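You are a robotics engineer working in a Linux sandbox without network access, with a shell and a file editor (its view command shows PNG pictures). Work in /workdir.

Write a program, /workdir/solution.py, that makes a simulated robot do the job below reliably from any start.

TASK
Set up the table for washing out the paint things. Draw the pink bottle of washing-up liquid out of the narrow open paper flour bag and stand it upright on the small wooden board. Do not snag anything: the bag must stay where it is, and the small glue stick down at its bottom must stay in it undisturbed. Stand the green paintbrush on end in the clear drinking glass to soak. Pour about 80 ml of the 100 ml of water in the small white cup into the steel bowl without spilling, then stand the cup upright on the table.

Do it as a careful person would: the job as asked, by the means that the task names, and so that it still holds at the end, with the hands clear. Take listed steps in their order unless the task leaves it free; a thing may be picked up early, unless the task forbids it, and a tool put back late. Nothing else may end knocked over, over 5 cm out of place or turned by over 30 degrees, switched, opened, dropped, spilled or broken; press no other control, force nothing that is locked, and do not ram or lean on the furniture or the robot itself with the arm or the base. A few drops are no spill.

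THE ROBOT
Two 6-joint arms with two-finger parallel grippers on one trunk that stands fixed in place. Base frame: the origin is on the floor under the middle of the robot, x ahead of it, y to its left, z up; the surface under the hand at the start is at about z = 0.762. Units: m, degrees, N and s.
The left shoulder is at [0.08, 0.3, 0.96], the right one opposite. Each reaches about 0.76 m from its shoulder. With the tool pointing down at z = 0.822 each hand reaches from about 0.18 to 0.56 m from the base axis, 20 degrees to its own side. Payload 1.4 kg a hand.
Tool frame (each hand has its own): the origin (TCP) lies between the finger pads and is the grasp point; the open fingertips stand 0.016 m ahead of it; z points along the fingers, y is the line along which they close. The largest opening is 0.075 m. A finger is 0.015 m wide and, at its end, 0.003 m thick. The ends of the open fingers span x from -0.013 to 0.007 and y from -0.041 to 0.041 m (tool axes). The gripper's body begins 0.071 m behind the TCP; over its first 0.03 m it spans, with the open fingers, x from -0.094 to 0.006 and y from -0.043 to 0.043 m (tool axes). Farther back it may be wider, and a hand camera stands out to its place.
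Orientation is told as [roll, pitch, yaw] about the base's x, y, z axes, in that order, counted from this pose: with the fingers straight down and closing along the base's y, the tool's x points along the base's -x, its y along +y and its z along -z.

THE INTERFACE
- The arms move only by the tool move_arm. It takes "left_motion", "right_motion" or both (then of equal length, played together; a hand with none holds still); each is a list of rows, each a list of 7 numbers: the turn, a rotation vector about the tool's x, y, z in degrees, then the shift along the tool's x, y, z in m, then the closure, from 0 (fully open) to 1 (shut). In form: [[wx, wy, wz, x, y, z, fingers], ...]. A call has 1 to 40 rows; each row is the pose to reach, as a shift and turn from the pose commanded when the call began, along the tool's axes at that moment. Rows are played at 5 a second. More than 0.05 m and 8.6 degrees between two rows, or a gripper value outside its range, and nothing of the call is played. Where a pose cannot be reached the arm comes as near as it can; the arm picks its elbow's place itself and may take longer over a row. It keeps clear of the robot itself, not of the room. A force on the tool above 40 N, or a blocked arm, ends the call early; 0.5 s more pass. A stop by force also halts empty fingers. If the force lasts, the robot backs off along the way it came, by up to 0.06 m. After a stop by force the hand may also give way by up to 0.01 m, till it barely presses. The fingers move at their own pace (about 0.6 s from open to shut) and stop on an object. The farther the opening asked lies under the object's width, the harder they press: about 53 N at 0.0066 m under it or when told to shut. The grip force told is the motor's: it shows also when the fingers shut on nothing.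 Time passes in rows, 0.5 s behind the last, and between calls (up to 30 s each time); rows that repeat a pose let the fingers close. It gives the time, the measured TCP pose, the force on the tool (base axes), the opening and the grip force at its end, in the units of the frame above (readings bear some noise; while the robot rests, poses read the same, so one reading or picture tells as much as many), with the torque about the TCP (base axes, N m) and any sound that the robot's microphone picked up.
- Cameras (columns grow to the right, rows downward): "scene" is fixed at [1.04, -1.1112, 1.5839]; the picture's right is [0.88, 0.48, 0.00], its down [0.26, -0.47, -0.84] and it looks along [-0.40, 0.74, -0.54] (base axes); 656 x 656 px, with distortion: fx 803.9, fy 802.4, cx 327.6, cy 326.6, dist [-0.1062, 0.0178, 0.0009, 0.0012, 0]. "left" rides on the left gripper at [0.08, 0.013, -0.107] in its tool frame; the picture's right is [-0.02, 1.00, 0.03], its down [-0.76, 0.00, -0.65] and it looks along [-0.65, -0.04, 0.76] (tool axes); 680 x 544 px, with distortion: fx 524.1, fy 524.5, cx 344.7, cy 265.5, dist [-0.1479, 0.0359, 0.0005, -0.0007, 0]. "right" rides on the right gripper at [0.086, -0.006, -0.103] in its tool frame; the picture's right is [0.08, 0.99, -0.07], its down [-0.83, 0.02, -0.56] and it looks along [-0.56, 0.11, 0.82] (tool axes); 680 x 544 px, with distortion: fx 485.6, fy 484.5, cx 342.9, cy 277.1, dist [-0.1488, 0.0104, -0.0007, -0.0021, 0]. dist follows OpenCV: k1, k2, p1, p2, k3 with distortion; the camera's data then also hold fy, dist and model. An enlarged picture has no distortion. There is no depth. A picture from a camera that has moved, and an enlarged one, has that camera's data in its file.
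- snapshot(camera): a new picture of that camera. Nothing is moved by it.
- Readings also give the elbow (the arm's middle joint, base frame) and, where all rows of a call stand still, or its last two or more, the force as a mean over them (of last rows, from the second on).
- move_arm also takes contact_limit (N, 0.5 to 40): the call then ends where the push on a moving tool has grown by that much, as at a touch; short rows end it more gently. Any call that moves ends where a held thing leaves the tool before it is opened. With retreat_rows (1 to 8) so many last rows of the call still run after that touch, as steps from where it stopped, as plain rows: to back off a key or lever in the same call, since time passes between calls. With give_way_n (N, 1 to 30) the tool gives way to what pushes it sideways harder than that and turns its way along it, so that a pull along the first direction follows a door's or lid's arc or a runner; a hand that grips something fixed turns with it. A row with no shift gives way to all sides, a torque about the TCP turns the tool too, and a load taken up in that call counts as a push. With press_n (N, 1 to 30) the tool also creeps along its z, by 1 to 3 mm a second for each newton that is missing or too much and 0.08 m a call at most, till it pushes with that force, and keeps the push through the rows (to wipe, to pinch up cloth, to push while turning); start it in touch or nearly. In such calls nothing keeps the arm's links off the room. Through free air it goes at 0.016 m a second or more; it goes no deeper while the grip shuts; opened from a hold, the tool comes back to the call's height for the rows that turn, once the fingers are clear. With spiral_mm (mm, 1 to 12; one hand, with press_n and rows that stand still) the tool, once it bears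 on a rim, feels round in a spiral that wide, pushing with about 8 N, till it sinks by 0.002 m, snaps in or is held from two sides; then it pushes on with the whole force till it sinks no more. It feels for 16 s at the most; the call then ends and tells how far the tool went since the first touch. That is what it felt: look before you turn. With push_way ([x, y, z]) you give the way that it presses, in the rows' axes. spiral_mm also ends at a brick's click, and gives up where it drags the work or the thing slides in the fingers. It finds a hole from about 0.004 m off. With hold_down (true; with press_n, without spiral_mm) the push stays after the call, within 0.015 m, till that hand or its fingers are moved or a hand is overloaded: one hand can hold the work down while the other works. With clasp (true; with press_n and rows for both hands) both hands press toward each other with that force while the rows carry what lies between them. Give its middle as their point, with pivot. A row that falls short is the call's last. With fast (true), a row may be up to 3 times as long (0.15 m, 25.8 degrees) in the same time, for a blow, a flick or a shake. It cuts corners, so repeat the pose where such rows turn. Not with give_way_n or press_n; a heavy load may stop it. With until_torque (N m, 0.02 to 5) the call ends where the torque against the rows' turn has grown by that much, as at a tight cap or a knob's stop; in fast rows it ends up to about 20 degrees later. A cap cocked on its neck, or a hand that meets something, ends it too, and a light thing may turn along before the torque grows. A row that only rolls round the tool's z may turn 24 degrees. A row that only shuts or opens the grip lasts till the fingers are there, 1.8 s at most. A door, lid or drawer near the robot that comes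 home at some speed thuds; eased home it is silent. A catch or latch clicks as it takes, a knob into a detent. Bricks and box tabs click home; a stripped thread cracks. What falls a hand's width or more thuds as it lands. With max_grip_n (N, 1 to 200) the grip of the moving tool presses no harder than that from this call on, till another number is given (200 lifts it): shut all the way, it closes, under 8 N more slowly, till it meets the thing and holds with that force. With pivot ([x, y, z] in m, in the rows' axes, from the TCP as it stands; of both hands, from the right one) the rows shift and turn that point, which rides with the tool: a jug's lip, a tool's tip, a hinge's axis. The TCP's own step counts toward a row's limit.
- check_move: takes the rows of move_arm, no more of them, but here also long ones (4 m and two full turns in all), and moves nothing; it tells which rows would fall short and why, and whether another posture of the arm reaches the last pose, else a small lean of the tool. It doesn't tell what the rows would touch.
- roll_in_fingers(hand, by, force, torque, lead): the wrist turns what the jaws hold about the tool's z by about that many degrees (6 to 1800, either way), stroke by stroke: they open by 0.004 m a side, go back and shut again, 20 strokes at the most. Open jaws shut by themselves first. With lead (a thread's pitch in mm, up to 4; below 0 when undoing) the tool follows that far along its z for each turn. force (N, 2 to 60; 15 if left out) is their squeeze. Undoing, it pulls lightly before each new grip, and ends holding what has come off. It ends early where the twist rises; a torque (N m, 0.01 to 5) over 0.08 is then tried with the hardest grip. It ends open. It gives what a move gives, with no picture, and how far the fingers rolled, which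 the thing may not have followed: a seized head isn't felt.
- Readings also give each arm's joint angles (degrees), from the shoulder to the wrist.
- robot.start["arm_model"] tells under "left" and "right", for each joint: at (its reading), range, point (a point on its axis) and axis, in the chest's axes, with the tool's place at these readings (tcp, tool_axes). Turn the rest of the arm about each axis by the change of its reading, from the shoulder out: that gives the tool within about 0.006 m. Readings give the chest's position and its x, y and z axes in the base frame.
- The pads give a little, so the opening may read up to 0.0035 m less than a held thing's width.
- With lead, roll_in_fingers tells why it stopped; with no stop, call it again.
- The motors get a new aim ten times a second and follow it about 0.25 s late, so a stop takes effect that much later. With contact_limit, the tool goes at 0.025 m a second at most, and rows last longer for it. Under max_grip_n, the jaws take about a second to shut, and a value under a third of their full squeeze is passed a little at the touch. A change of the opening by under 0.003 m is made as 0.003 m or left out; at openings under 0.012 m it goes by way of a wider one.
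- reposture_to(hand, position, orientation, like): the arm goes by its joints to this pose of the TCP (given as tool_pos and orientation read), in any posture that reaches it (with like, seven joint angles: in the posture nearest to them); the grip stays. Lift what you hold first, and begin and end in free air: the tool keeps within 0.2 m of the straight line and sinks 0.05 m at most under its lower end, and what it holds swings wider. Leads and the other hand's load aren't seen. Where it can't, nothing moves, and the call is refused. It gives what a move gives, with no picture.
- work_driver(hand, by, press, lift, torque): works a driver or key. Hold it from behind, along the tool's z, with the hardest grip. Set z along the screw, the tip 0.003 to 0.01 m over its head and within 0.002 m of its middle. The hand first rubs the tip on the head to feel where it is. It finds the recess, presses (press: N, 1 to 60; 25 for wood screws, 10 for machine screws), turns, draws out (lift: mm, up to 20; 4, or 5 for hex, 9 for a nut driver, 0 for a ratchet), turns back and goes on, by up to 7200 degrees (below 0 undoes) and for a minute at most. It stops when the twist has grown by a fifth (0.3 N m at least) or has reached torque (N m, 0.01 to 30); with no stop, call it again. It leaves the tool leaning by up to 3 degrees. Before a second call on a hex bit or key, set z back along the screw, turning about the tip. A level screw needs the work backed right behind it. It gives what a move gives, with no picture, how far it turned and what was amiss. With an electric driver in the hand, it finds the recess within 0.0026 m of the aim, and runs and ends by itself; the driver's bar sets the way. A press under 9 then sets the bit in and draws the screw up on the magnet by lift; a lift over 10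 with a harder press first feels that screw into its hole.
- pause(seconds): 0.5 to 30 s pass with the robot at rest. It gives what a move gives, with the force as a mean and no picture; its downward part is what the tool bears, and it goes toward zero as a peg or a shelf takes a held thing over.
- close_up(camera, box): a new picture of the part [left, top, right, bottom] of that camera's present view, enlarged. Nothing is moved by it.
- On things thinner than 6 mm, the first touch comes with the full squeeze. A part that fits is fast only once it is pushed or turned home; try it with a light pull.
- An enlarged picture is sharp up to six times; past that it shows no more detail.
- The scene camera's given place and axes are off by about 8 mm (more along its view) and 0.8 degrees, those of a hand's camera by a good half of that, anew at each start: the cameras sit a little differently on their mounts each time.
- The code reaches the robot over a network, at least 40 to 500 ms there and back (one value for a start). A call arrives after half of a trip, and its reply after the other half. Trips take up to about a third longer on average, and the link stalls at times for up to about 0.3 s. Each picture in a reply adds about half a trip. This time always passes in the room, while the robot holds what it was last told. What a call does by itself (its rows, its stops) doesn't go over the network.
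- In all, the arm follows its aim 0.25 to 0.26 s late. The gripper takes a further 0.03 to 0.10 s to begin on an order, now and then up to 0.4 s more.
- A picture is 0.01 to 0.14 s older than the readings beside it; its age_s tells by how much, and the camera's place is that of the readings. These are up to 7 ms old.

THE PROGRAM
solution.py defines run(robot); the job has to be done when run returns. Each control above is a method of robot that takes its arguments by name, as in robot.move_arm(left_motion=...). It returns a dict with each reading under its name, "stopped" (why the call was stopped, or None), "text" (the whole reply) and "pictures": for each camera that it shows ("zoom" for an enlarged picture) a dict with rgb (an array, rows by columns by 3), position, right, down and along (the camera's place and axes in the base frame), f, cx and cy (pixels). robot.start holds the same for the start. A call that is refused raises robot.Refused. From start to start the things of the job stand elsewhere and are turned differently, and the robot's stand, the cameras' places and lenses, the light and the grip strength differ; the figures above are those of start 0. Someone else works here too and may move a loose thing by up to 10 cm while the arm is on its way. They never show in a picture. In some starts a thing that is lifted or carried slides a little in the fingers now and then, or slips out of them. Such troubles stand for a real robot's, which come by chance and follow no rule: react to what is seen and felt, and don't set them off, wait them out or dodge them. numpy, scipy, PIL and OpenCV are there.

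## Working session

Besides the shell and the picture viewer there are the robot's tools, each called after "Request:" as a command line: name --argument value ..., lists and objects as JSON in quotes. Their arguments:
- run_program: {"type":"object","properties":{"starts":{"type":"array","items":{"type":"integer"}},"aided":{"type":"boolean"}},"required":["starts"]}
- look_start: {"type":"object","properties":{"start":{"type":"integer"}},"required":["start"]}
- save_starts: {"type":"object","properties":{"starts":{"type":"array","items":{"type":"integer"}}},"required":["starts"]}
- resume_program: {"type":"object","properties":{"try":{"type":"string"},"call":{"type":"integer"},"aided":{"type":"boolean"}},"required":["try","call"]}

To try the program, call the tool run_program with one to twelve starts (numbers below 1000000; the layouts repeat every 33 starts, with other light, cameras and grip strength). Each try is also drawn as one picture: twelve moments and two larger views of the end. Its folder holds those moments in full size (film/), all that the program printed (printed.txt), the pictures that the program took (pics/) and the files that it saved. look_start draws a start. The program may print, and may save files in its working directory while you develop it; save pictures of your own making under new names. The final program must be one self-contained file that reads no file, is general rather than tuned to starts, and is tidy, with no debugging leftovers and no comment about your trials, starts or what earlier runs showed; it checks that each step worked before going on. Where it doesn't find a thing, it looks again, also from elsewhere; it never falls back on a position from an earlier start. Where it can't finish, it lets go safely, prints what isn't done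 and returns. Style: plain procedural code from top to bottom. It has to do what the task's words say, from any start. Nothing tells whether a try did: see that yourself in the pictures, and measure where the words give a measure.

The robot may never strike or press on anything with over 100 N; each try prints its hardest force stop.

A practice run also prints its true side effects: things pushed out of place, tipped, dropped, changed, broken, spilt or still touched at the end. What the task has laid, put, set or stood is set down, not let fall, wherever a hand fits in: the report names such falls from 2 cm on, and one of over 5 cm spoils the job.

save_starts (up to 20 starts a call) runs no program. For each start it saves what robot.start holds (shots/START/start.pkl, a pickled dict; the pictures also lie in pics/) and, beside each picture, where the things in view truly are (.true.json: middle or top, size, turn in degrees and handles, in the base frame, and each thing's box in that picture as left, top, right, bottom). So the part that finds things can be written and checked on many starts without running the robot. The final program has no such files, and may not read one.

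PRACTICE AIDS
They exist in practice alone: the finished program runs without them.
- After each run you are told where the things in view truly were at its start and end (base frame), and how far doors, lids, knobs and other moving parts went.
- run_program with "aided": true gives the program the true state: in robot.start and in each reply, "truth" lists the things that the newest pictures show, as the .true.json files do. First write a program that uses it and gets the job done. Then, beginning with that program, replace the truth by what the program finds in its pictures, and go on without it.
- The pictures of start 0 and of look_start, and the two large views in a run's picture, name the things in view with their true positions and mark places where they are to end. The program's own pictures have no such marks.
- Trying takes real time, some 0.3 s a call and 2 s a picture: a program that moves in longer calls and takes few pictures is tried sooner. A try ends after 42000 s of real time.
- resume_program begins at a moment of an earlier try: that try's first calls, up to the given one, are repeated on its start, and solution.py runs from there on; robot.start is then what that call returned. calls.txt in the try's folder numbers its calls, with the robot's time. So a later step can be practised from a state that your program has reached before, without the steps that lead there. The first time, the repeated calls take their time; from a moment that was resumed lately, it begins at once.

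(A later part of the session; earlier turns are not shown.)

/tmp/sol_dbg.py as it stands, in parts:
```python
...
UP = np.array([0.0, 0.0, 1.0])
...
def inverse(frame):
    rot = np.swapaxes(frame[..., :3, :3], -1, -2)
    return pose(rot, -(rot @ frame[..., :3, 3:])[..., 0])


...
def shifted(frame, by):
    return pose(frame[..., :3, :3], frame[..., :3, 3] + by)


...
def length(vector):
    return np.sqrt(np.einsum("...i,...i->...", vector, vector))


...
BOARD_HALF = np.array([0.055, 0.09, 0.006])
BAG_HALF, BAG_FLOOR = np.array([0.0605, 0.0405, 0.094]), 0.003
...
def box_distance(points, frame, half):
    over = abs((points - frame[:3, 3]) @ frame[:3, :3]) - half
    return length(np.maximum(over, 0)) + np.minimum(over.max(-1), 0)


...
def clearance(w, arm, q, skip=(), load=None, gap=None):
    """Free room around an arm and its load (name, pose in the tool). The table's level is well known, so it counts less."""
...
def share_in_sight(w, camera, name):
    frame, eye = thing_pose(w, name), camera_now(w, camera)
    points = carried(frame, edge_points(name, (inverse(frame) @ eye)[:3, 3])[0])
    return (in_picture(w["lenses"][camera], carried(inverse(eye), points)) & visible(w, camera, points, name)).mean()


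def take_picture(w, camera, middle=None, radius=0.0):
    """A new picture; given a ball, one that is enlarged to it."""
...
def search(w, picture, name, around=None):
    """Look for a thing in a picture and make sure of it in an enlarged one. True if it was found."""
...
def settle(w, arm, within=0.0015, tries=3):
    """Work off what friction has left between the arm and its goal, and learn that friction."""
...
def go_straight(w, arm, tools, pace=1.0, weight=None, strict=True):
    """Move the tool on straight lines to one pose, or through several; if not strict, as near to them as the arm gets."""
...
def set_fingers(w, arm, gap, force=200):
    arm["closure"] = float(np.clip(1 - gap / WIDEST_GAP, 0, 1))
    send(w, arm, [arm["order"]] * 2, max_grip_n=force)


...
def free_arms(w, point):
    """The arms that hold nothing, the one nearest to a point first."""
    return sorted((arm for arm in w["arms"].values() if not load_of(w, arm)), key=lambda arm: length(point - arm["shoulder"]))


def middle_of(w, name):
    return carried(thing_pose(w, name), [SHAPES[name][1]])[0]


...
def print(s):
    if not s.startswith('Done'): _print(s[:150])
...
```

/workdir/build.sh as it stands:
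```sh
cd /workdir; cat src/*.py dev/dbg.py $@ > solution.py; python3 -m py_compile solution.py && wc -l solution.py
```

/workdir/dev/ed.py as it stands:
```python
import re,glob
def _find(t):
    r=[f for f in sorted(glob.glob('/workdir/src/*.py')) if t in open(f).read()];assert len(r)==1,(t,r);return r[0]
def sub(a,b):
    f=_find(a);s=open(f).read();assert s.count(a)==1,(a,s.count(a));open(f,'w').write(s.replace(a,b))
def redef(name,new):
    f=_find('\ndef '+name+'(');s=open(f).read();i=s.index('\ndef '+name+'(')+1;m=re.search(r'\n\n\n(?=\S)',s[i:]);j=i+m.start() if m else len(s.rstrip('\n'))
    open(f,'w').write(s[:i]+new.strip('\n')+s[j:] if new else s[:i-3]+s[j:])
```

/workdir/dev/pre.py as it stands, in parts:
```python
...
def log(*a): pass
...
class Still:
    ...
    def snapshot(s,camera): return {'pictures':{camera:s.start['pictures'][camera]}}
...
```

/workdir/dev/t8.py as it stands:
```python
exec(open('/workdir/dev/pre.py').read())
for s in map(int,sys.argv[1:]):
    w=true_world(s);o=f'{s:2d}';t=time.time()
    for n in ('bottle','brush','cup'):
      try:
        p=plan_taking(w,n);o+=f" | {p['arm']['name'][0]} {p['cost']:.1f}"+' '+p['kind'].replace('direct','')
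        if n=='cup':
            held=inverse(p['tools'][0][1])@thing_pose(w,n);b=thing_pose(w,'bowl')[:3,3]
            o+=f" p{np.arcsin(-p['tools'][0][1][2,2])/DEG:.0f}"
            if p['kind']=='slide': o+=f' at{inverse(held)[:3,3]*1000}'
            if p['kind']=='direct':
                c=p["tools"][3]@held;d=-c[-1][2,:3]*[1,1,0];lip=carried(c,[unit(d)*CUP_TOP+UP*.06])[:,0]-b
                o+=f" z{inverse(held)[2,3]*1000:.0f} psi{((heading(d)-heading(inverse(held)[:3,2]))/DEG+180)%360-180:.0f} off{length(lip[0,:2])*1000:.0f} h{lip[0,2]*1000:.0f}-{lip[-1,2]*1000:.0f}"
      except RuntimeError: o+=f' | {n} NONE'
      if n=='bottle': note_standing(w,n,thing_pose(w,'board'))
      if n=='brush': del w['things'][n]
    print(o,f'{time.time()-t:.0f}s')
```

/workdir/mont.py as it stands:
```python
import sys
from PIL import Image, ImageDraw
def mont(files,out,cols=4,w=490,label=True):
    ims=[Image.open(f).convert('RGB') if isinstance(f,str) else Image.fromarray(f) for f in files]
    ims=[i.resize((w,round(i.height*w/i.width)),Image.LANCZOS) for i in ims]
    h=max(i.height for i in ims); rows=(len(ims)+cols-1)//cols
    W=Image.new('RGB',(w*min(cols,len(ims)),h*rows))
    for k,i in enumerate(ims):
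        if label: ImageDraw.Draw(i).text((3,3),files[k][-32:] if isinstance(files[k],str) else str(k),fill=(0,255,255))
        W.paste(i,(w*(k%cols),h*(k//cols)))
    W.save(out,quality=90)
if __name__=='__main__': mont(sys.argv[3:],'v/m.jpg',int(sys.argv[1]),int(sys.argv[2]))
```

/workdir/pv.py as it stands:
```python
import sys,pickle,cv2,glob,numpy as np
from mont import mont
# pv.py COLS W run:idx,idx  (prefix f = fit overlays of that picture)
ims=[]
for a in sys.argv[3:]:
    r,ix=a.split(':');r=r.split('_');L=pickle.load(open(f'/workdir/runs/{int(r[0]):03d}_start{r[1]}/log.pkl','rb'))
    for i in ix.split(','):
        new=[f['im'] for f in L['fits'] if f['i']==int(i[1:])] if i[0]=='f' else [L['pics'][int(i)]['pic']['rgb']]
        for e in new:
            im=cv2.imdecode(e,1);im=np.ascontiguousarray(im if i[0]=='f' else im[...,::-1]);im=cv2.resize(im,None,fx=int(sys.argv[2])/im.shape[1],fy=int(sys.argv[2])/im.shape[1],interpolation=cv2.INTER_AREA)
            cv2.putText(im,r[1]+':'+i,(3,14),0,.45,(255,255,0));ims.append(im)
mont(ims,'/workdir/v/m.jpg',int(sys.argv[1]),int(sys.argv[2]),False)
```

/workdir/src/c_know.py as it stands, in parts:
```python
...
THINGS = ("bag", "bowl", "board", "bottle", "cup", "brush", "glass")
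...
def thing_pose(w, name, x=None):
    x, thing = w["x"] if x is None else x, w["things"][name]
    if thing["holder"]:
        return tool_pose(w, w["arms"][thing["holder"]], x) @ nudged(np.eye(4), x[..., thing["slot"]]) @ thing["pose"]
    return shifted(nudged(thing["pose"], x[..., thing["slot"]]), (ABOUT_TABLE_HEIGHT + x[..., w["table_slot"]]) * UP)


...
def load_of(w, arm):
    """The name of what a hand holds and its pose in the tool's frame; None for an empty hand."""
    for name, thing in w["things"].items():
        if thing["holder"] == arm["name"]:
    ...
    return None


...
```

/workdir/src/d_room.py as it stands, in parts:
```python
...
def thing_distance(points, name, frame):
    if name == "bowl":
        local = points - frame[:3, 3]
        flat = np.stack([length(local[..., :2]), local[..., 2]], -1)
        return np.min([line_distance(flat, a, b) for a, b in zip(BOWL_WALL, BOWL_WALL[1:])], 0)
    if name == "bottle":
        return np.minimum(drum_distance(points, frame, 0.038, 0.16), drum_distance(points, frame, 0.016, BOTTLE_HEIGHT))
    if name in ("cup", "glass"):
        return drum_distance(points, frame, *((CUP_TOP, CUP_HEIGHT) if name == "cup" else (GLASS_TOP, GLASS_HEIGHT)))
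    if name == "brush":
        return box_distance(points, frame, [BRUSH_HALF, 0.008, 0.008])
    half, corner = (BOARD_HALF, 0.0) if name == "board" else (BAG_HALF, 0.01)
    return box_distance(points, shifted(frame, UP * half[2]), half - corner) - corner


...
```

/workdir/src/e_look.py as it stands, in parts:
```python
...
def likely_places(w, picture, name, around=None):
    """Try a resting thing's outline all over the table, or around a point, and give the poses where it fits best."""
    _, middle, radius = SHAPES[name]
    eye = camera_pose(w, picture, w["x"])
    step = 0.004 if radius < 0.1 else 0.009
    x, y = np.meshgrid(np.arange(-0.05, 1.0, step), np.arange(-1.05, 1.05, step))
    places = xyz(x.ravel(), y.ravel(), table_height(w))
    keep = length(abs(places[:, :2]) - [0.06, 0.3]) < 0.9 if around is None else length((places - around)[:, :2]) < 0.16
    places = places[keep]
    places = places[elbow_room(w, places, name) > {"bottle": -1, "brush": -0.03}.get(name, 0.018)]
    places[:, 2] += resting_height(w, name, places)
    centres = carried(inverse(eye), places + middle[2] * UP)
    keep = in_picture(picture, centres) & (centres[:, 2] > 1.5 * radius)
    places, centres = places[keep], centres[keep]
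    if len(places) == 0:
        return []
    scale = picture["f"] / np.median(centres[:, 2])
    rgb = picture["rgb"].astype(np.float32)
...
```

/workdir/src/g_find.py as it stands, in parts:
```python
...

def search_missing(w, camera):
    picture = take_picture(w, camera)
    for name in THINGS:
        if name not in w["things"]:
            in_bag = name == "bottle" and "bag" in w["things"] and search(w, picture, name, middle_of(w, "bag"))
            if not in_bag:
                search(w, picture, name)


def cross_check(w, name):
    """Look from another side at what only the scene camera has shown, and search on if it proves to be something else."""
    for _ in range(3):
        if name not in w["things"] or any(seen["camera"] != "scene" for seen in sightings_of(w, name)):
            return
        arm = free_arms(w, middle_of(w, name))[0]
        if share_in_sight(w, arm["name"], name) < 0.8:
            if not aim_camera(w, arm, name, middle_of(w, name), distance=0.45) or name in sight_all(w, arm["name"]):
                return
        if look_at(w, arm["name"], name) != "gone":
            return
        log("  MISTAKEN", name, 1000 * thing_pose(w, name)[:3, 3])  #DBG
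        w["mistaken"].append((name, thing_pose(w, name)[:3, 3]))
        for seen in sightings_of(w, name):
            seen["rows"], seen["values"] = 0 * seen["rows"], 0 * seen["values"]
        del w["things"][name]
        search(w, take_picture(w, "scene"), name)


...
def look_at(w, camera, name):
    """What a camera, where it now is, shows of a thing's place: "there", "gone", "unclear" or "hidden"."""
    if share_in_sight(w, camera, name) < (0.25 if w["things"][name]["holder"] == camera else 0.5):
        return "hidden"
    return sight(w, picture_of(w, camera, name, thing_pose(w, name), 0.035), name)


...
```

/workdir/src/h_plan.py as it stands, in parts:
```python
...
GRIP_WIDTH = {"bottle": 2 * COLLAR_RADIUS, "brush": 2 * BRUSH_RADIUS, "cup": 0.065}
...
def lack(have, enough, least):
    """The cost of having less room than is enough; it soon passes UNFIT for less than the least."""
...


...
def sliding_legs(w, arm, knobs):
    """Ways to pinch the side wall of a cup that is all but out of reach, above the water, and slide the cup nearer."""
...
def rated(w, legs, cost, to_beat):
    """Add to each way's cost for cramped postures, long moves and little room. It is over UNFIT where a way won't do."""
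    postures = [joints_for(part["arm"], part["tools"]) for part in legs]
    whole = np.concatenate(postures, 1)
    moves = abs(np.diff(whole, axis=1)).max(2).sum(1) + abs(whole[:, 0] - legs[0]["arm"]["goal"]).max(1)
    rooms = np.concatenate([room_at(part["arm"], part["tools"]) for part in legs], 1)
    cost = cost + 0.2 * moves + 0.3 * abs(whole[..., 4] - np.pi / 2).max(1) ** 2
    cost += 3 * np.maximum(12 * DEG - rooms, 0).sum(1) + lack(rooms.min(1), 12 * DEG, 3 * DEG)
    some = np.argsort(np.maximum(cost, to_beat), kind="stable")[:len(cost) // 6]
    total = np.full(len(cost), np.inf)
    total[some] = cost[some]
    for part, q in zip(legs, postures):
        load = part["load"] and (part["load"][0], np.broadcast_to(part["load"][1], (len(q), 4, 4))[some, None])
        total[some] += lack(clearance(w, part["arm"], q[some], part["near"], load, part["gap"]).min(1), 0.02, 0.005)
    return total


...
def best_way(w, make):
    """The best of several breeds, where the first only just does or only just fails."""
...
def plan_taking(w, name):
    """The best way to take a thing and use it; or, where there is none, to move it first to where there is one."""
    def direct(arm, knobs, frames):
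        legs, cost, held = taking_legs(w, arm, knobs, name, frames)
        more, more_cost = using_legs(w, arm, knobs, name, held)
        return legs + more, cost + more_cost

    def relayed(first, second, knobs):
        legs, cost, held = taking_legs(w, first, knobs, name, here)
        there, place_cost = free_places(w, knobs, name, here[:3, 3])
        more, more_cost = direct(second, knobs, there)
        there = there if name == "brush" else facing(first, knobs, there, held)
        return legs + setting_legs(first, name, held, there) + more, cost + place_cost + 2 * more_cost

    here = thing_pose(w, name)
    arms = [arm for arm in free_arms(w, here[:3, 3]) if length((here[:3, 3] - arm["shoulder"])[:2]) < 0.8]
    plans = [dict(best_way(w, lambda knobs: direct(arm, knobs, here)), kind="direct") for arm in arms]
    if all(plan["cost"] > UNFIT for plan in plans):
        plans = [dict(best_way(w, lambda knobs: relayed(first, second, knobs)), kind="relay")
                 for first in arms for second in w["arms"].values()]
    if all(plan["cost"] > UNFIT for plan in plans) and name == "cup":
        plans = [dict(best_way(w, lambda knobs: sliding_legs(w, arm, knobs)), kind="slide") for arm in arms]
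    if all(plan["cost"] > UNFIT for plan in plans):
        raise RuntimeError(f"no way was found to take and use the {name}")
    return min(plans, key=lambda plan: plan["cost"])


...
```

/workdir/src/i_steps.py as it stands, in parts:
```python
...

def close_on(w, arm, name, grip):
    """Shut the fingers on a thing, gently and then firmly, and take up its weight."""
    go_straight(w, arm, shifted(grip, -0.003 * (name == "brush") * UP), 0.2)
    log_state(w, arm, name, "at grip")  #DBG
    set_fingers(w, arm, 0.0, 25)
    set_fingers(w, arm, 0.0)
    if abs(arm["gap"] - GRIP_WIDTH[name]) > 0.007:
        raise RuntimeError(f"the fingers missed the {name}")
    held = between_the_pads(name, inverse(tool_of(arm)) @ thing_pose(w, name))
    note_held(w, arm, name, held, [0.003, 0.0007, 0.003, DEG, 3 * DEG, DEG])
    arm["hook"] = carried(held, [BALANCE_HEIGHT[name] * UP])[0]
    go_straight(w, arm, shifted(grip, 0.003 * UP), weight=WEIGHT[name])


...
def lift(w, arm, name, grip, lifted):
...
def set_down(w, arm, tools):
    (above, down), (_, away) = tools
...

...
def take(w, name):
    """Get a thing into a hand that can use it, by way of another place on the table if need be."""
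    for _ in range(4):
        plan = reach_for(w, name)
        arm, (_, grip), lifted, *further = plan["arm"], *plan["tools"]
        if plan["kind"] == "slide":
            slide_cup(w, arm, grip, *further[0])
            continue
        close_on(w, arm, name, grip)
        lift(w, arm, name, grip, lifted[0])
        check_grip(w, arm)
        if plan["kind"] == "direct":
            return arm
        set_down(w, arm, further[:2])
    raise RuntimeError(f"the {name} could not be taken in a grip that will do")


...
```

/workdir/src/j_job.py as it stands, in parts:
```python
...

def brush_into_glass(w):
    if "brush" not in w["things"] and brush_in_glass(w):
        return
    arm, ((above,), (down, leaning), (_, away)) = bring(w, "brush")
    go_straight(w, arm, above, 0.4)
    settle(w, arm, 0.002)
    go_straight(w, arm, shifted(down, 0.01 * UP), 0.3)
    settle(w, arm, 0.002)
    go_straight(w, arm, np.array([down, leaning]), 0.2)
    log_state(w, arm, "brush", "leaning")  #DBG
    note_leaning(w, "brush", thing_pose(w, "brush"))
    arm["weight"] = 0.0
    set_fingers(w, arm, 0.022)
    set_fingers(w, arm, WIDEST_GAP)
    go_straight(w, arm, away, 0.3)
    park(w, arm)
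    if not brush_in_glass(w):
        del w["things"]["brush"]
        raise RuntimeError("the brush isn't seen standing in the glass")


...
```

View /workdir/v/m.jpg

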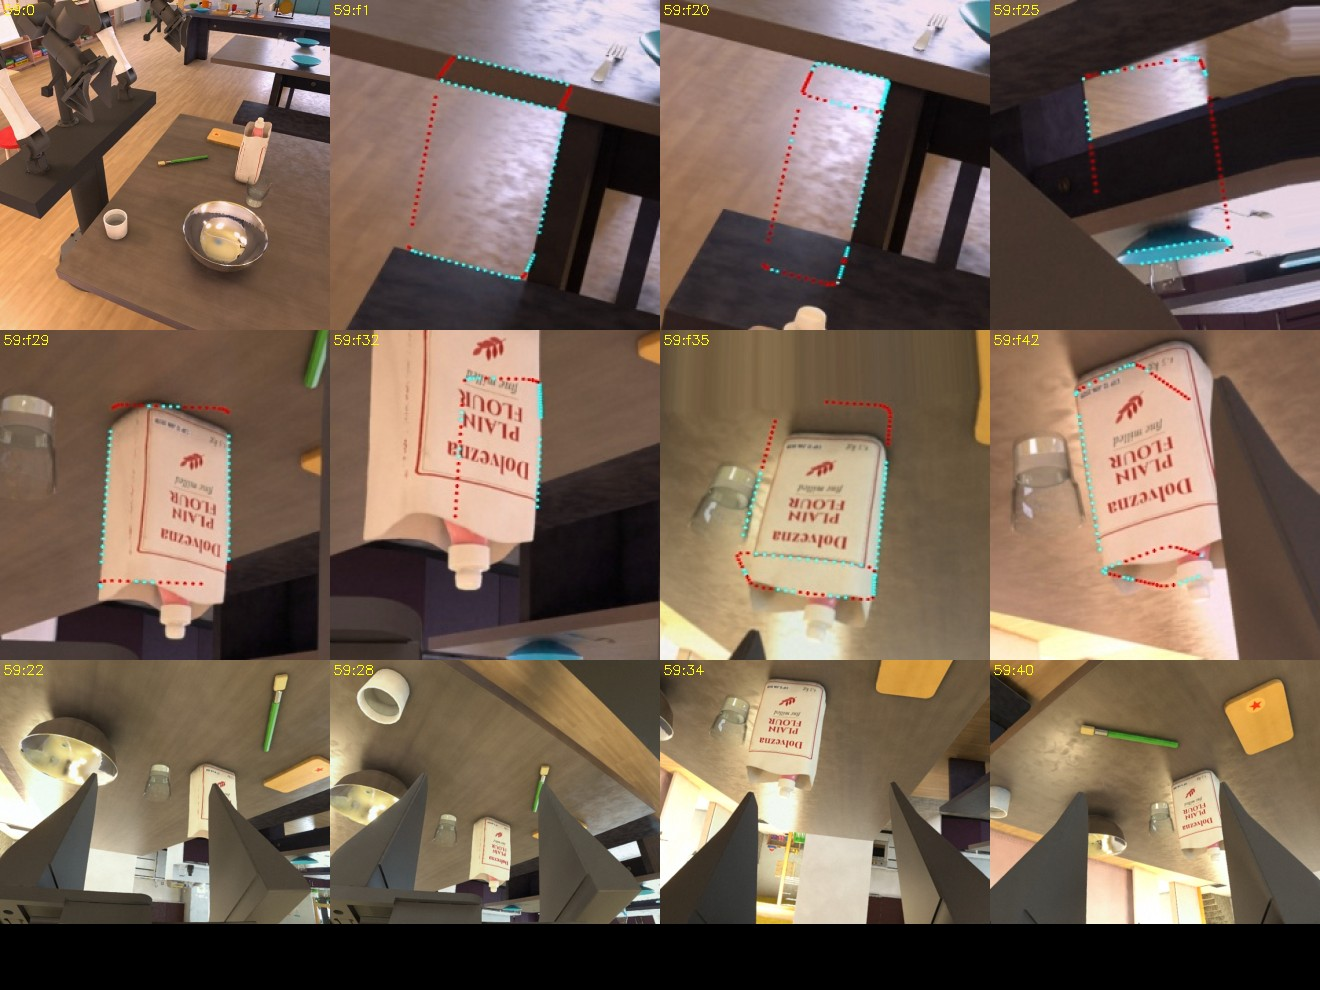

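```bash
cd /workdir && python3 - <<'E'
exec(open('dev/ed.py').read())
sub('{"bottle": -1, "brush": -0.03}','{"bag": -1, "bottle": -1, "brush": -0.03}')
redef('search_missing','''def search_anywhere(w, picture, name):
    """Search a whole picture for a thing; the bag and the bottle are first looked for by each other."""
    partner = {"bag": "bottle", "bottle": "bag"}.get(name)
    return (partner in w["things"] and search(w, picture, name, middle_of(w, partner))) or search(w, picture, name)


def search_missing(w, camera):
    picture = take_picture(w, camera)
    for name in THINGS:
        if name not in w["things"]:
            search_anywhere(w, picture, name)''')
sub('''        search(w, take_picture(w, "scene"), name)''','''        search_anywhere(w, take_picture(w, "scene"), name)''')
sub('''    half, corner = (BOARD_HALF, 0.0) if name == "board" else (BAG_HALF, 0.01)
    return box_distance(points, shifted(frame, UP * half[2]), half - corner) - corner''','''    half = BOARD_HALF if name == "board" else BAG_HALF + [0.003, 0.003, 0]
    return box_distance(points, shifted(frame, UP * half[2]), half)''')
sub('''    for part, q in zip(legs, postures):
        load = part["load"] and (part["load"][0], np.broadcast_to(part["load"][1], (len(q), 4, 4))[some, None])
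        total[some] += lack(clearance(w, part["arm"], q[some], part["near"], load, part["gap"]).min(1), 0.02, 0.005)''','''    for part, q in zip(legs, postures):
        load = part["load"] and (part["load"][0], np.broadcast_to(part["load"][1], (len(q), 4, 4))[some, None])
        q = np.linspace(q[some, 0], q[some, 1], 3, axis=1) if q.shape[1] == 2 else q[some]
        total[some] += lack(clearance(w, part["arm"], q, part["near"], load, part["gap"]).min(1), 0.02, 0.005)''')
E
cat >> dev/pre.py <<'E'
_ap2=at_pic
def at_pic(L,i):
    w,p=_ap2(L,i)
    for a in w['arms'].values(): a.setdefault('zeroed_at',np.zeros((6,3)))
    return w,p
E
./lg 17_84 1 140; ./lg 17_63 280 340 all; grep -n "" runs/017_start84/calls.txt | sed -n 50,56p | cut -c1-150
```

```text
 32 things bag [-2 -6 -1] bowl [-5 -3 -1] board [ 0 -5 -1] bottle [-2 -5 0] cup [-3 -5 -1] brush [ 0 -4 0] glass [-2 -1 -1]
 32 == bottle_onto_board
 39 plan bottle left 6.51 direct [ 20.1 67.7 46.9 -23.1 88.3 0.3]
 66 at grip off [-0.1 0.5 0.3 0.1 0.2 -0. ] gap 74.9 #28 err [-3.2 -4.6 0.9] tilt 0 0 bag [0.754, 0.031, 0.863] 0
 75 extra weight 0.77
 81 draw off [ 0.4 1.9 8.9 -0.5 -1.1 0.2] gap 30.1 #29 err [-3.4 -4.3 0. ] tilt 2 1 bag [0.754, 0.031, 0.863] 0
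 85 draw off [-1.2 -1.5 6.4 0. -0.8 -0.1] gap 29.7 #31 err [-4.6 -4.4 1.6] tilt 1 1 bag [0.754, 0.031, 0.863] 0
 89 draw off [ 0. 2.4 -13.3 0.8 1.6 0.5] gap 29.7 #33 err [-3.5 -5.5 2.3] tilt 5 5 bag [0.754, 0.031, 0.863] 0
 93 draw off [ 2.8 5.4 -14.7 1.1 2. 0.6] gap 29.7 #35 err [ 3.4 -10. 2.1] tilt 6 12 bag [0.755, 0.031, 0.863] 0
 96 draw off [-5.3 -4.1 10.2 -1.1 -1.7 -0.8] gap 29.7 #37 err [ 0.3 -8.3 -4.3] tilt 12 16 bag [0.755, 0.031, 0.863] 0
 98 grip change [-1.4 0.8 -0.1] off [-0.8 -2.8 -2.8 -0.2 0. -0.4] gap 29.7 #41 err [-7.2 -5.4 -1.5] tilt 10 8 bag [0.755, 0.031, 0.863] 0
105 !! ['heard: thud', 'stopped in row 19 (left hand): the held thing left the tool; the commanded pose is now the measured one']
105 TROUBLE bottle_onto_board the left arm was stopped (stopped in row 19 (left hand): the held thing left the tool; the commanded pose is now the measured one)
281 . 100 right bowl 0.83 misfit 2 
281 . 100 right glass poor 0.47
281 . 100 right brush 0.72 misfit 1 
286 . 101 right bowl 0.74 misfit 2 
286 . 101 right cup 0.86 misfit 0 
286 . 101 right glass 0.67 misfit 3 
290 . 102 right cup 0.80 misfit 2 
293 . 103 right cup 0.82 misfit 1 
296 . 104 right cup 0.71 misfit 1 
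298 at grip off [-0.2 0.3 -0.8 -0.1 0.3 0. ] gap 75.0 #105 err [-1.7 -3.7 1.6] tilt 0 0
305 extra weight -0.76
311 lifted off [-11. -2.6 -12.6 -1.1 3.1 0.1] gap 63.6 #106 err [ 8.6 -0.1 24.3] tilt 5 3
311 . 107 right cup 0.86 misfit 17 REFUSED
311 . 108 scene cup 0.69 misfit 7 
311 grip change [9.1 7.8 2.9] off [-11. -2.6 -12.6 -1.1 3.1 0.1] gap 63.6 #109 err [ 9. -1.1 12.1] tilt 5 6
311 . 110 scene bowl 0.81 misfit 2 
311 . 110 scene cup 0.66 misfit 2 
311 . 110 scene bottle 0.74 misfit 0 
311 . 110 scene glass 0.59 misfit 14 
311 . 110 scene brush 0.82 misfit 0 
311 . 111 scene bag 0.56 misfit 1 
322 . 112 scene bowl 0.86 misfit 2 
322 . 113 right cup 0.83 misfit 8 
322 . 114 scene cup 0.65 misfit 2 
322 grip change [12.8 -1.3 0.7] off [ 0.3 0.4 -2.3 -0. 0.1 -0.1] gap 62.6 #115 err [-0.9 -5.6 3.5] tilt 1 1
322 AGAIN True bowl [ 0.3 -0.2 0.1]
322 . 116 scene bowl 0.84 misfit 10 
322 . 116 scene cup 0.73 misfit 2 
322 . 116 scene bottle 0.74 misfit 0 
322 . 116 scene glass 0.59 misfit 14 
322 . 116 scene brush 0.82 misfit 0 
322 . 117 scene bag poor 0.55
322 . 119 scene bag 0.64 misfit 7 
333 . 120 scene bowl 0.82 misfit 5 
333 . 121 right cup 0.80 misfit 1 
333 . 122 scene cup 0.74 misfit 2 
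333 grip change [-0.2 0.4 -0.2] off [-2.5 0.7 -4.2 0.2 0.7 0.3] gap 62.6 #123 err [-0.7 -6. 2.7] tilt 0 0
337 pour psi -28 lip [ -3.7 -12.1 89. ] 72.45 grip [ 4.7 1.1 59.3] pitch 34
50:50 65.1 s move_arm
51:51 65.2 s close_up
52:52 66.4 s move_arm
53:53 66.6 s close_up
54:54 69.5 s move_arm
55:55 70.5 s move_arm
56:56 73.3 s move_arm
```

```bash
cd /workdir && cat dev/sum.py; for d in runs/01[1-7]_*; do awk -v d=${d#runs/} '/== /{s=$3} /grip change/{l=$0; sub(/.*grip change \[ */,"",l); sub(/\].*/,"",l); split(l,a," "); if (a[1]>3.5||a[1]<-3.5||a[2]>4.5||a[2]<-4.5||a[3]>5||a[3]<-5) print d,s,$1,l} /left the tool|slipped out/&&/TROUBLE/{print d,s,$1,"LEFT"}' $d/log.txt; done | sed 's/_onto_board//;s/_into_glass//;s/start//;s/  */ /g' | paste - - - | column -t -s$'\t'
```

```text
import sys,glob,re,numpy as np
for d in sorted(glob.glob('/workdir/runs/%03d_*'%int(sys.argv[1]))):
    T=open(d+'/log.txt').read();L=T.split('\n')
    ml=re.findall(r'water step (\S+) \S+ ml (\S+)',T)
    th=[l for l in L if ' things ' in l][0];b=np.median([[float(x) for x in m.split()] for m in re.findall(r'\[(.*?)\]',th)],0)
    E=[(np.linalg.norm(np.array([float(x) for x in re.search(r'err \[(.*?)\]',l)[1].split()])-b),l.split()[0],l.split()[1]) for l in L if ' err ' in l]
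    G=[(l.split()[0],g) for l in L if 'grip change' in l for g in [[float(x) for x in re.search(r'\[(.*?)\]',l)[1].split()]] if max(map(abs,g))>3.5]
    print(d.split('start')[1],'ml',*[f'{float(b):.0f}({a})' for a,b in ml],'| ref',T.count('REFUSED'),'poor',T.count('poor'),'|',*[k+str(T.count(k)) for k in('AGAIN','MOVED','TROUBLE','MISTAKEN','not confirmed','no route','relay','slide') if k in T],'| err',*['%s:%s:%.0f'%(t,n,e) for e,t,n in sorted(E)[::-1][:2]],'| slides',*[f'{t}:{g[0]:.0f},{g[1]:.0f},{g[2]:.0f}' for t,g in G])bash: column: command not found
awk: fatal: cannot open file `runs/013_start51/log.txt' for reading: No such file or directory
awk: fatal: cannot open file `runs/014_start132/log.txt' for reading: No such file or directory
awk: fatal: cannot open file `runs/015_start62/log.txt' for reading: No such file or directory
```

```bash
cd /workdir && for d in runs/01[167]_*; do awk -v d=${d#runs/} '/== /{s=$3} /grip change/{l=$0; sub(/.*grip change \[ */,"",l); sub(/\].*/,"",l); split(l,a," "); if (a[1]>3.5||a[1]<-3.5||a[2]>4.5||a[2]<-4.5||a[3]>5||a[3]<-5) print d,s,$1,l} /left the tool|slipped out/&&/TROUBLE/{print d,s,$1,"LEFT"}' $d/log.txt; done | sed 's/_onto_board//;s/_into_glass//;s/_water//;s/start//;s/  */ /g' | paste -d'|' - - - 
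```

```text
011_132 bottle 68 LEFT|011_132 bottle 131 LEFT|011_132 bottle 194 LEFT
011_38 bottle 115 -4.7 -0.5 0.1|011_42 bottle 86 LEFT|011_42 bottle 178 5.5 1. 0.9
011_45 pour 305 19.8 11.6 1.2|011_46 pour 263 -7.9 3.5 -0.1|011_51 pour 248 LEFT
011_51 pour 337 -0.3 1. -5.2|011_51 pour 342 5.5 0.4 -0.3|011_51 pour 348 -4.9 -2.3 -0.8
011_51 pour 384 16.6 1.2 -0.5|011_62 bottle 106 7.2 -0.9 -0.3|011_62 brush 246 15.7 -8.4 0.1
011_62 brush 253 5.5 -1.4 -0.4|016_34 brush 231 -5.1 2.1 0.8|016_47 bottle 68 LEFT
016_48 brush 197 -4.9 2.4 0.3|016_48 pour 302 -3.3 0.1 -6. |016_48 pour 313 -4.4 0.6 -4.2
016_48 pour 322 4.3 -2. -2.2|016_52 bottle 70 LEFT|016_52 pour 321 -6.7 3.9 -4.8
016_52 pour 330 7.4 -5.3 3.5|016_53 brush 154 -9.4 2.5 1.7|017_50 pour 352 -7.1 3.1 -5.3
017_50 pour 362 6.6 -3.3 4.1|017_60 bottle 110 -2.9 7.5 0.4|017_60 pour 483 -11.5 7.6 -1.8
017_60 pour 491 11.2 -8.2 1. |017_63 bottle 70 LEFT|017_63 bottle 162 5.6 3.8 0.3
017_63 brush 236 -4.1 -0.5 1. |017_63 pour 311 9.1 7.8 2.9|017_63 pour 322 12.8 -1.3 0.7
017_64 pour 292 -3.9 -1.5 0.6|017_65 brush 162 -3.8 -1. -0.1|017_84 bottle 105 LEFT
```

```bash
cd /workdir && sed -n 52,66p runs/017_start60/calls.txt | paste -s && cat > solution.py <<'E'
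import numpy as np
from scipy.spatial.transform import Rotation
def run(robot):
    r=robot.pause(seconds=0.5)
    R=Rotation.from_euler("xyz",r["left_orientation"],degrees=True).as_matrix()@np.diag([-1,1,-1])
    z0=r['left_tool_pos'][2];op=1-0.046/0.075
    robot.move_arm(left_motion=[[0,0,0,0,0,0,op]]*2)
    for k in range(8):
        d=R.T@[0,0,-0.003 if k else -0.006]
        r=robot.move_arm(left_motion=[[0,0,0,*d,op]]*2);z=r['left_tool_pos'][2]
        r=robot.move_arm(left_motion=[[0,0,0,0,0,0,1]]*3,max_grip_n=15)
        print('%.1f %.1f gap %.1f'%(1000*(z-z0),1000*(r['left_tool_pos'][2]-z0),1000*r['left_finger_gap']),r['left_force'])
        if k==3: robot.snapshot(camera='left')
        robot.move_arm(left_motion=[[0,0,0,0,0,0,op]]*2)
E
```

```text
52 69.5 s close_up	53 71.4 s move_arm	54 72.5 s move_arm	55 73.7 s move_arm	56 74.8 s move_arm	57 75.0 s close_up	58 76.3 s move_arm	59 76.6 s close_up	60 79.6 s move_arm	61 80.7 s move_arm	62 83.7 s move_arm	63 85.2 s move_arm	64 86.3 s move_arm	65 87.4 s move_arm	66 89.1 s move_arm
```

Request:
resume_program --try "017_start60" --call 59

```text
start 60: the program ran to its end; ended at 119 s after 27 calls; force stops 0; side effects: the hand isn't clear of dish soap; picture: runs/018_start60/film.png
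truly, at the start (base frame, m): washing-up liquid middle [0.551, 0.098, 0.874], turned -89.0 degrees; breakfast board middle [0.406, 0.255, 0.765], turned 77.0 degrees; paintbrush middle [0.439, 0.032, 0.765], turned -61.0 degrees; glass top [0.35, -0.252, 0.768], turned 86.0 degrees; paint cup middle [0.687, 0.027, 0.789], turned 9.0 degrees; steel bowl middle [0.646, -0.312, 0.805], turned -161.0 degrees; glass middle [0.35, -0.252, 0.807], turned 86.0 degrees; bag of flour middle [0.551, 0.083, 0.853], turned -89.0 degrees
truly, at the end (base frame, m): washing-up liquid middle [0.551, 0.098, 0.874], turned -89.0 degrees; breakfast board middle [0.406, 0.255, 0.765], turned 77.0 degrees; paintbrush middle [0.439, 0.032, 0.765], turned -61.0 degrees; glass top [0.35, -0.252, 0.768], turned 86.0 degrees; paint cup middle [0.687, 0.027, 0.789], turned 9.0 degrees; steel bowl middle [0.646, -0.312, 0.805], turned -161.0 degrees; wall table top [1.542, -0.013, 0.759], turned -85.0 degrees; bag of flour middle [0.551, 0.083, 0.853], turned -89.0 degrees; glass middle [0.35, -0.252, 0.807], turned 86.0 degrees
-2.0 -2.0 gap 30.2 [1.1, -0.4, 0.0]
-0.6 -0.7 gap 30.2 [-0.5, -0.5, 1.0]
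-2.0 -1.3 gap 30.2 [-0.6, -0.4, 2.2]
-5.5 -6.3 gap 30.2 [-0.1, -0.1, 2.4]
-9.8 -9.8 gap 30.2 [0.1, 0.0, 2.3]
-12.0 -12.0 gap 30.2 [-1.0, 0.9, 1.0]
-14.9 -15.3 gap 31.0 [0.4, 0.1, 1.9]
-18.0 -18.8 gap 33.6 [0.2, 0.7, 1.0]
```

```bash
cd /workdir && ./lg 17_60 476 492 all; ./lg 17_50 352 352 all;  ./lg 16_52 321 321 all; ./lg 16_48 302 313 all
```

```text
476 . 140 scene bowl 0.84 misfit 5 
476 . 141 right cup 0.81 misfit 0 
476 grip change [-0.1 0. -0.2] off [ 1.2 -1.2 1.8 -0. -0.4 -0.2] gap 66.2 #142 err [11.3 1.2 -0.7] tilt 1 1
479 pour psi -49 lip [-0.8 -4.7 98.1] 74.94 grip [ 2.3 -3. 39.7] pitch 35
483 . 143 scene bowl 0.87 misfit 1 
483 . 144 right cup 0.64 misfit 8 
483 grip change [-11.5 7.6 -1.8] off [ 0.8 -0.3 -0.4 -0.2 0.1 0.1] gap 66.2 #145 err [20.9 -5.9 3. ] tilt 18 17
491 . 146 scene bowl 0.84 misfit 3 
491 . 147 right cup 0.71 misfit 6 
491 grip change [11.2 -8.2 1. ] off [ 1.5 0.4 0.5 -0.4 -0.4 0.2] gap 66.2 #148 err [5.8 2.4 3.1] tilt 41 40
352 . 104 scene bowl 0.83 misfit 13 
352 . 105 right cup 0.65 misfit 8 
352 grip change [-7.1 3.1 -5.3] off [ 1.7 0.3 5.4 0.2 -0.5 -0.1] gap 64.8 #106 err [ 5.1 -5.5 5.1] tilt 18 16
321 . 113 scene bowl 0.88 misfit 11 
321 . 114 right cup 0.64 misfit 4 
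321 grip change [-6.7 3.9 -4.8] off [ 2.6 -1.1 0.9 -0. -0.8 0.3] gap 65.6 #115 err [-1. 3.7 7.6] tilt 17 14
302 . 87 scene bowl 0.78 misfit 9 
302 . 88 right cup 0.80 misfit 3 
302 . 89 scene cup 0.71 misfit 2 
302 grip change [-3.3 0.1 -6. ] off [ 1.4 -1.8 0.5 0. -0.4 -0.5] gap 60.7 #90 err [-4.6 2.7 3.1] tilt 7 6
302 AGAIN True bowl [ 0.1 -0.3 0.1]
302 . 91 scene bowl 0.84 misfit 14 
302 . 91 scene board 0.79 misfit 7 
302 . 91 scene cup 0.74 misfit 2 
302 . 91 scene bottle 0.66 misfit 1 
302 . 91 scene glass 0.57 misfit 13 
302 . 91 scene brush 0.82 misfit 1 
302 . 92 scene bag 0.63 misfit 5 
313 . 93 scene bowl 0.85 misfit 9 
313 . 94 right cup 0.67 misfit 8 
313 . 95 scene cup 0.83 misfit 8 
313 grip change [-4.4 0.6 -4.2] off [-1.4 0.8 -0.2 0.2 0.4 0. ] gap 60.7 #96 err [-4.5 1.7 4.2] tilt 4 4
313 AGAIN True bowl [ 0.1 -0.2 0.1]
313 . 97 scene bowl 0.84 misfit 14 
313 . 97 scene board 0.79 misfit 6 
313 . 97 scene bottle 0.67 misfit 0 
313 . 97 scene glass 0.59 misfit 10 
313 . 97 scene brush 0.82 misfit 0 
313 . 98 scene bag 0.64 misfit 4 
```

```bash
cd /workdir && python3 pv.py 4 330 17_60:f141,f144,144,f147 17_50:f105,105 16_52:f114,114
```

```text
(no output)
```

View /workdir/v/m.jpg

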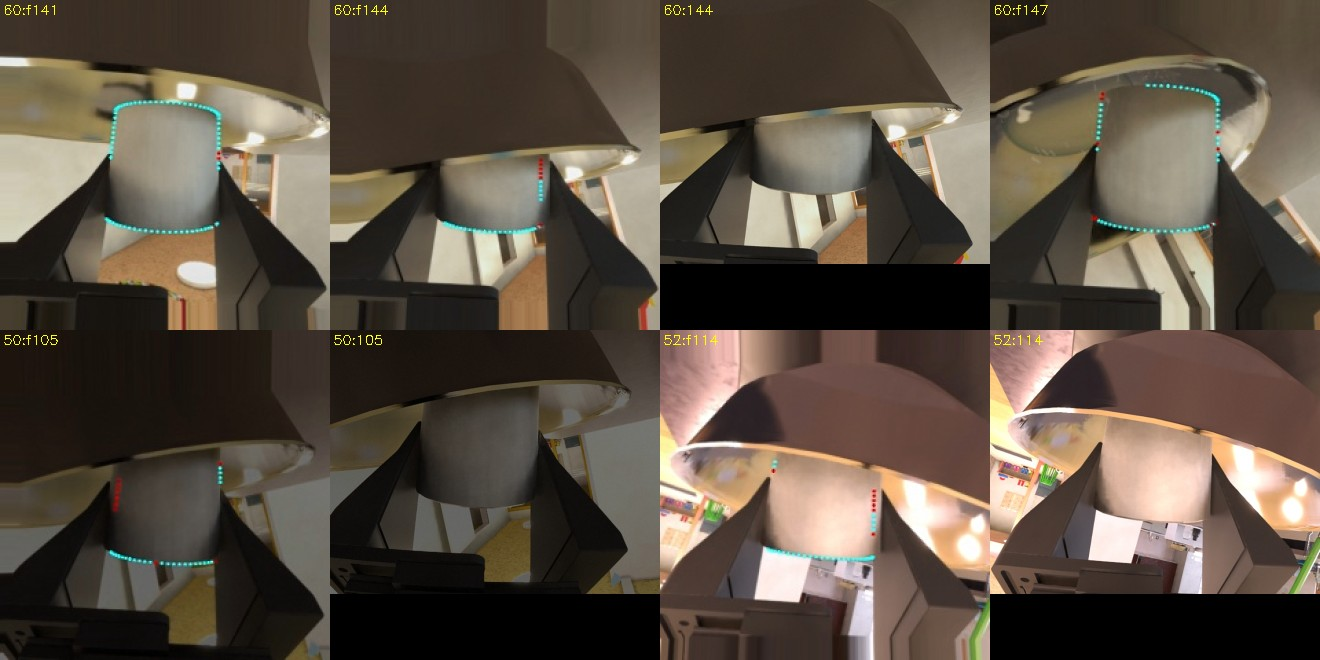

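```bash
cd /workdir && cat > /tmp/h.py <<'E'
exec(open('/workdir/dev/pre.py').read())
o=[]
for d in sorted(glob.glob('runs/01[67]_*')):
    L=pickle.load(open(d+'/log.pkl','rb'))
    for f in L['fits']:
        if f['n']=='cup' and f['cam']!='scene':
            w,p=at_pic(L,f['i'])
            if w['things'].get('cup',{}).get('holder')==f['cam']:
                w2,_=at_pic(L,f['i']+1);s=share_in_sight(w,f['cam'],'cup');c=w2['x'][w['things']['cup']['slot']]
                if s<.62: o.append((round(s,2),d[14:],f['i'],round(f['found'],2),round(1000*length(c[:3]))))
print(*[' '.join(map(str,x)) for x in sorted(o)],sep=' | ')
E
python3 /tmp/h.py
```

```text
0.25 41 99 0.83 2 | 0.25 55 93 0.75 1 | 0.26 34 91 0.82 1 | 0.27 60 144 0.64 14 | 0.29 61 92 0.84 1 | 0.29 84 870 0.8 1 | 0.3 52 114 0.64 8 | 0.3 53 113 0.89 2 | 0.3 54 94 0.8 1 | 0.31 50 105 0.65 8 | 0.31 71 101 0.72 0 | 0.33 48 94 0.67 11 | 0.33 57 92 0.75 1 | 0.33 59 340 0.81 1 | 0.33 75 99 0.76 0 | 0.36 165 103 0.8 1 | 0.36 58 101 0.8 1 | 0.37 47 120 0.78 2 | 0.37 65 96 0.82 1 | 0.38 36 98 0.79 1 | 0.38 48 88 0.8 4 | 0.38 52 111 0.83 1 | 0.38 60 155 0.81 1 | 0.41 36 86 0.78 2 | 0.41 53 102 0.76 1 | 0.45 52 123 0.83 1 | 0.46 41 111 0.81 1 | 0.47 165 99 0.83 1 | 0.47 63 139 0.84 1 | 0.48 36 89 0.76 2 | 0.48 63 125 0.82 1 | 0.49 41 95 0.8 1 | 0.49 47 135 0.79 1 | 0.5 63 113 0.83 13 | 0.51 53 98 0.8 0 | 0.53 63 121 0.8 1 | 0.55 47 123 0.41 0 | 0.56 34 87 0.78 0 | 0.56 55 105 0.76 1 | 0.58 84 866 0.74 2 | 0.59 58 111 0.77 3 | 0.59 64 99 0.79 4 | 0.61 48 103 0.77 1
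```

```bash
cd /workdir && python3 - <<'E'
exec(open('dev/ed.py').read())
sub('''    if share_in_sight(w, camera, name) < (0.25 if w["things"][name]["holder"] == camera else 0.5):
        return "hidden"''','''    least = 0.5 if w["things"][name]["holder"] != camera else 0.36 if name == "cup" else 0.25
    if share_in_sight(w, camera, name) < least:
        return "hidden"''')
sub('''    arms = [arm for arm in free_arms(w, here[:3, 3]) if length((here[:3, 3] - arm["shoulder"])[:2]) < 0.8]
''','''    distance = {arm["name"]: length((here[:3, 3] - arm["shoulder"])[:2]) for arm in w["arms"].values()}
    arms = [arm for arm in free_arms(w, here[:3, 3]) if distance[arm["name"]] < 0.8]
''')
sub('''        plans = [dict(best_way(w, lambda knobs: sliding_legs(w, arm, knobs)), kind="slide") for arm in arms]''','''        plans = [dict(best_way(w, lambda knobs: sliding_legs(w, arm, knobs)), kind="slide")
                 for arm in arms if distance[arm["name"]] > 0.62]''')
sub('''def close_on(w, arm, name, grip):''','''def sink_round_collar(w, arm, grip):
    """Lower half-shut fingers into the bag's mouth, so that a bottle that slides stays between them. Gives the shift."""
    sink = -np.clip(0.004 - 0.03 * grip[2, 2], 0.003, 0.01) * UP
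    set_fingers(w, arm, GRIP_WIDTH["bottle"] + 0.016)
    go_straight(w, arm, shifted(grip, sink), 0.2)
    settle(w, arm)
    return sink


def close_on(w, arm, name, grip):''')
sub('''        close_on(w, arm, name, grip)
        lift(w, arm, name, grip, lifted[0])''','''        sink = sink_round_collar(w, arm, grip) if name == "bottle" else 0.0
        close_on(w, arm, name, shifted(grip, sink))
        lift(w, arm, name, shifted(grip, sink), shifted(lifted[0], sink))''')
sub('''        set_down(w, arm, further[:2])''','''        slide = inverse(grip) @ before @ inverse(load_of(w, arm)[1])
        set_down(w, arm, [tools @ slide for tools in further[:2]])''')
sub('''        arm, (_, grip), lifted, *further = plan["arm"], *plan["tools"]
''','''        arm, before, (_, grip), lifted, *further = plan["arm"], thing_pose(w, name), *plan["tools"]
''')
E
grep -n "def take" -A22 src/i_steps.py; python3 dev/t8.py 27 9 31 0 18 & python3 dev/t8.py 13 16 6 11 2 10; wait
```

```text
191:def take(w, name):
192-    """Get a thing into a hand that can use it, by way of another place on the table if need be."""
193-    for _ in range(4):
194-        plan = reach_for(w, name)
195-        arm, before, (_, grip), lifted, *further = plan["arm"], thing_pose(w, name), *plan["tools"]
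196-        if plan["kind"] == "slide":
197-            slide_cup(w, arm, grip, *further[0])
198-            continue
199-        sink = sink_round_collar(w, arm, grip) if name == "bottle" else 0.0
200-        close_on(w, arm, name, shifted(grip, sink))
201-        lift(w, arm, name, shifted(grip, sink), shifted(lifted[0], sink))
202-        check_grip(w, arm)
203-        if plan["kind"] == "direct":
204-            return arm
205-        slide = inverse(grip) @ before @ inverse(load_of(w, arm)[1])
206-        set_down(w, arm, [tools @ slide for tools in further[:2]])
207-    raise RuntimeError(f"the {name} could not be taken in a grip that will do")
208-
209-
210-def bring(w, name):
211-    """Take a thing and carry it over its goal, making sure of both there. Gives the arm and the tool poses that follow."""
212-    arm, goal = take(w, name), GOES_TO[name]
213-    for _ in range(4):
27 | l 2.2  | r 3.8  | r 5.3  p26 z51 psi34 off6 h129-105 13s
 9 | l 2.0  | r 2.4  | r 10.2  p23 z56 psi55 off33 h145-89 20s
31 | l 2.0  | l 3.8  | r 7.0  p26 z56 psi60 off13 h171-107 15s
 0 | l 2.0  | r 7.8  | r 7.9  p32 z40 psi68 off54 h171-130 20s
18 | l 6.2  | l 2.7  | r 3.7  p34 z47 psi-31 off12 h129-123 12s
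13 | l 2.2  | l 3.6  | r 7.2  p26 z56 psi-52 off24 h123-107 14s
16 | l 2.1  | r 2.8  | r 3.1  p35 z38 psi-45 off9 h112-91 14s
 6 | l 2.1  | r 2.4  | r 3.2  p35 z39 psi-45 off10 h157-96 12s
11 | l 2.1  | l 1.8  | r 4.1  p35 z38 psi50 off14 h142-106 42s
 2 | l 2.1  | r 1.9  | r 3.3  p36 z37 psi-43 off2 h118-72 12s
10 | r 2.2  | r 2.4  | r 3.4  p34 z38 psi-44 off11 h144-112 10s
```

```bash
cd /workdir && bash build.sh && cp solution.py /tmp/sol_dbg.py
```

```text
2040 solution.py
```

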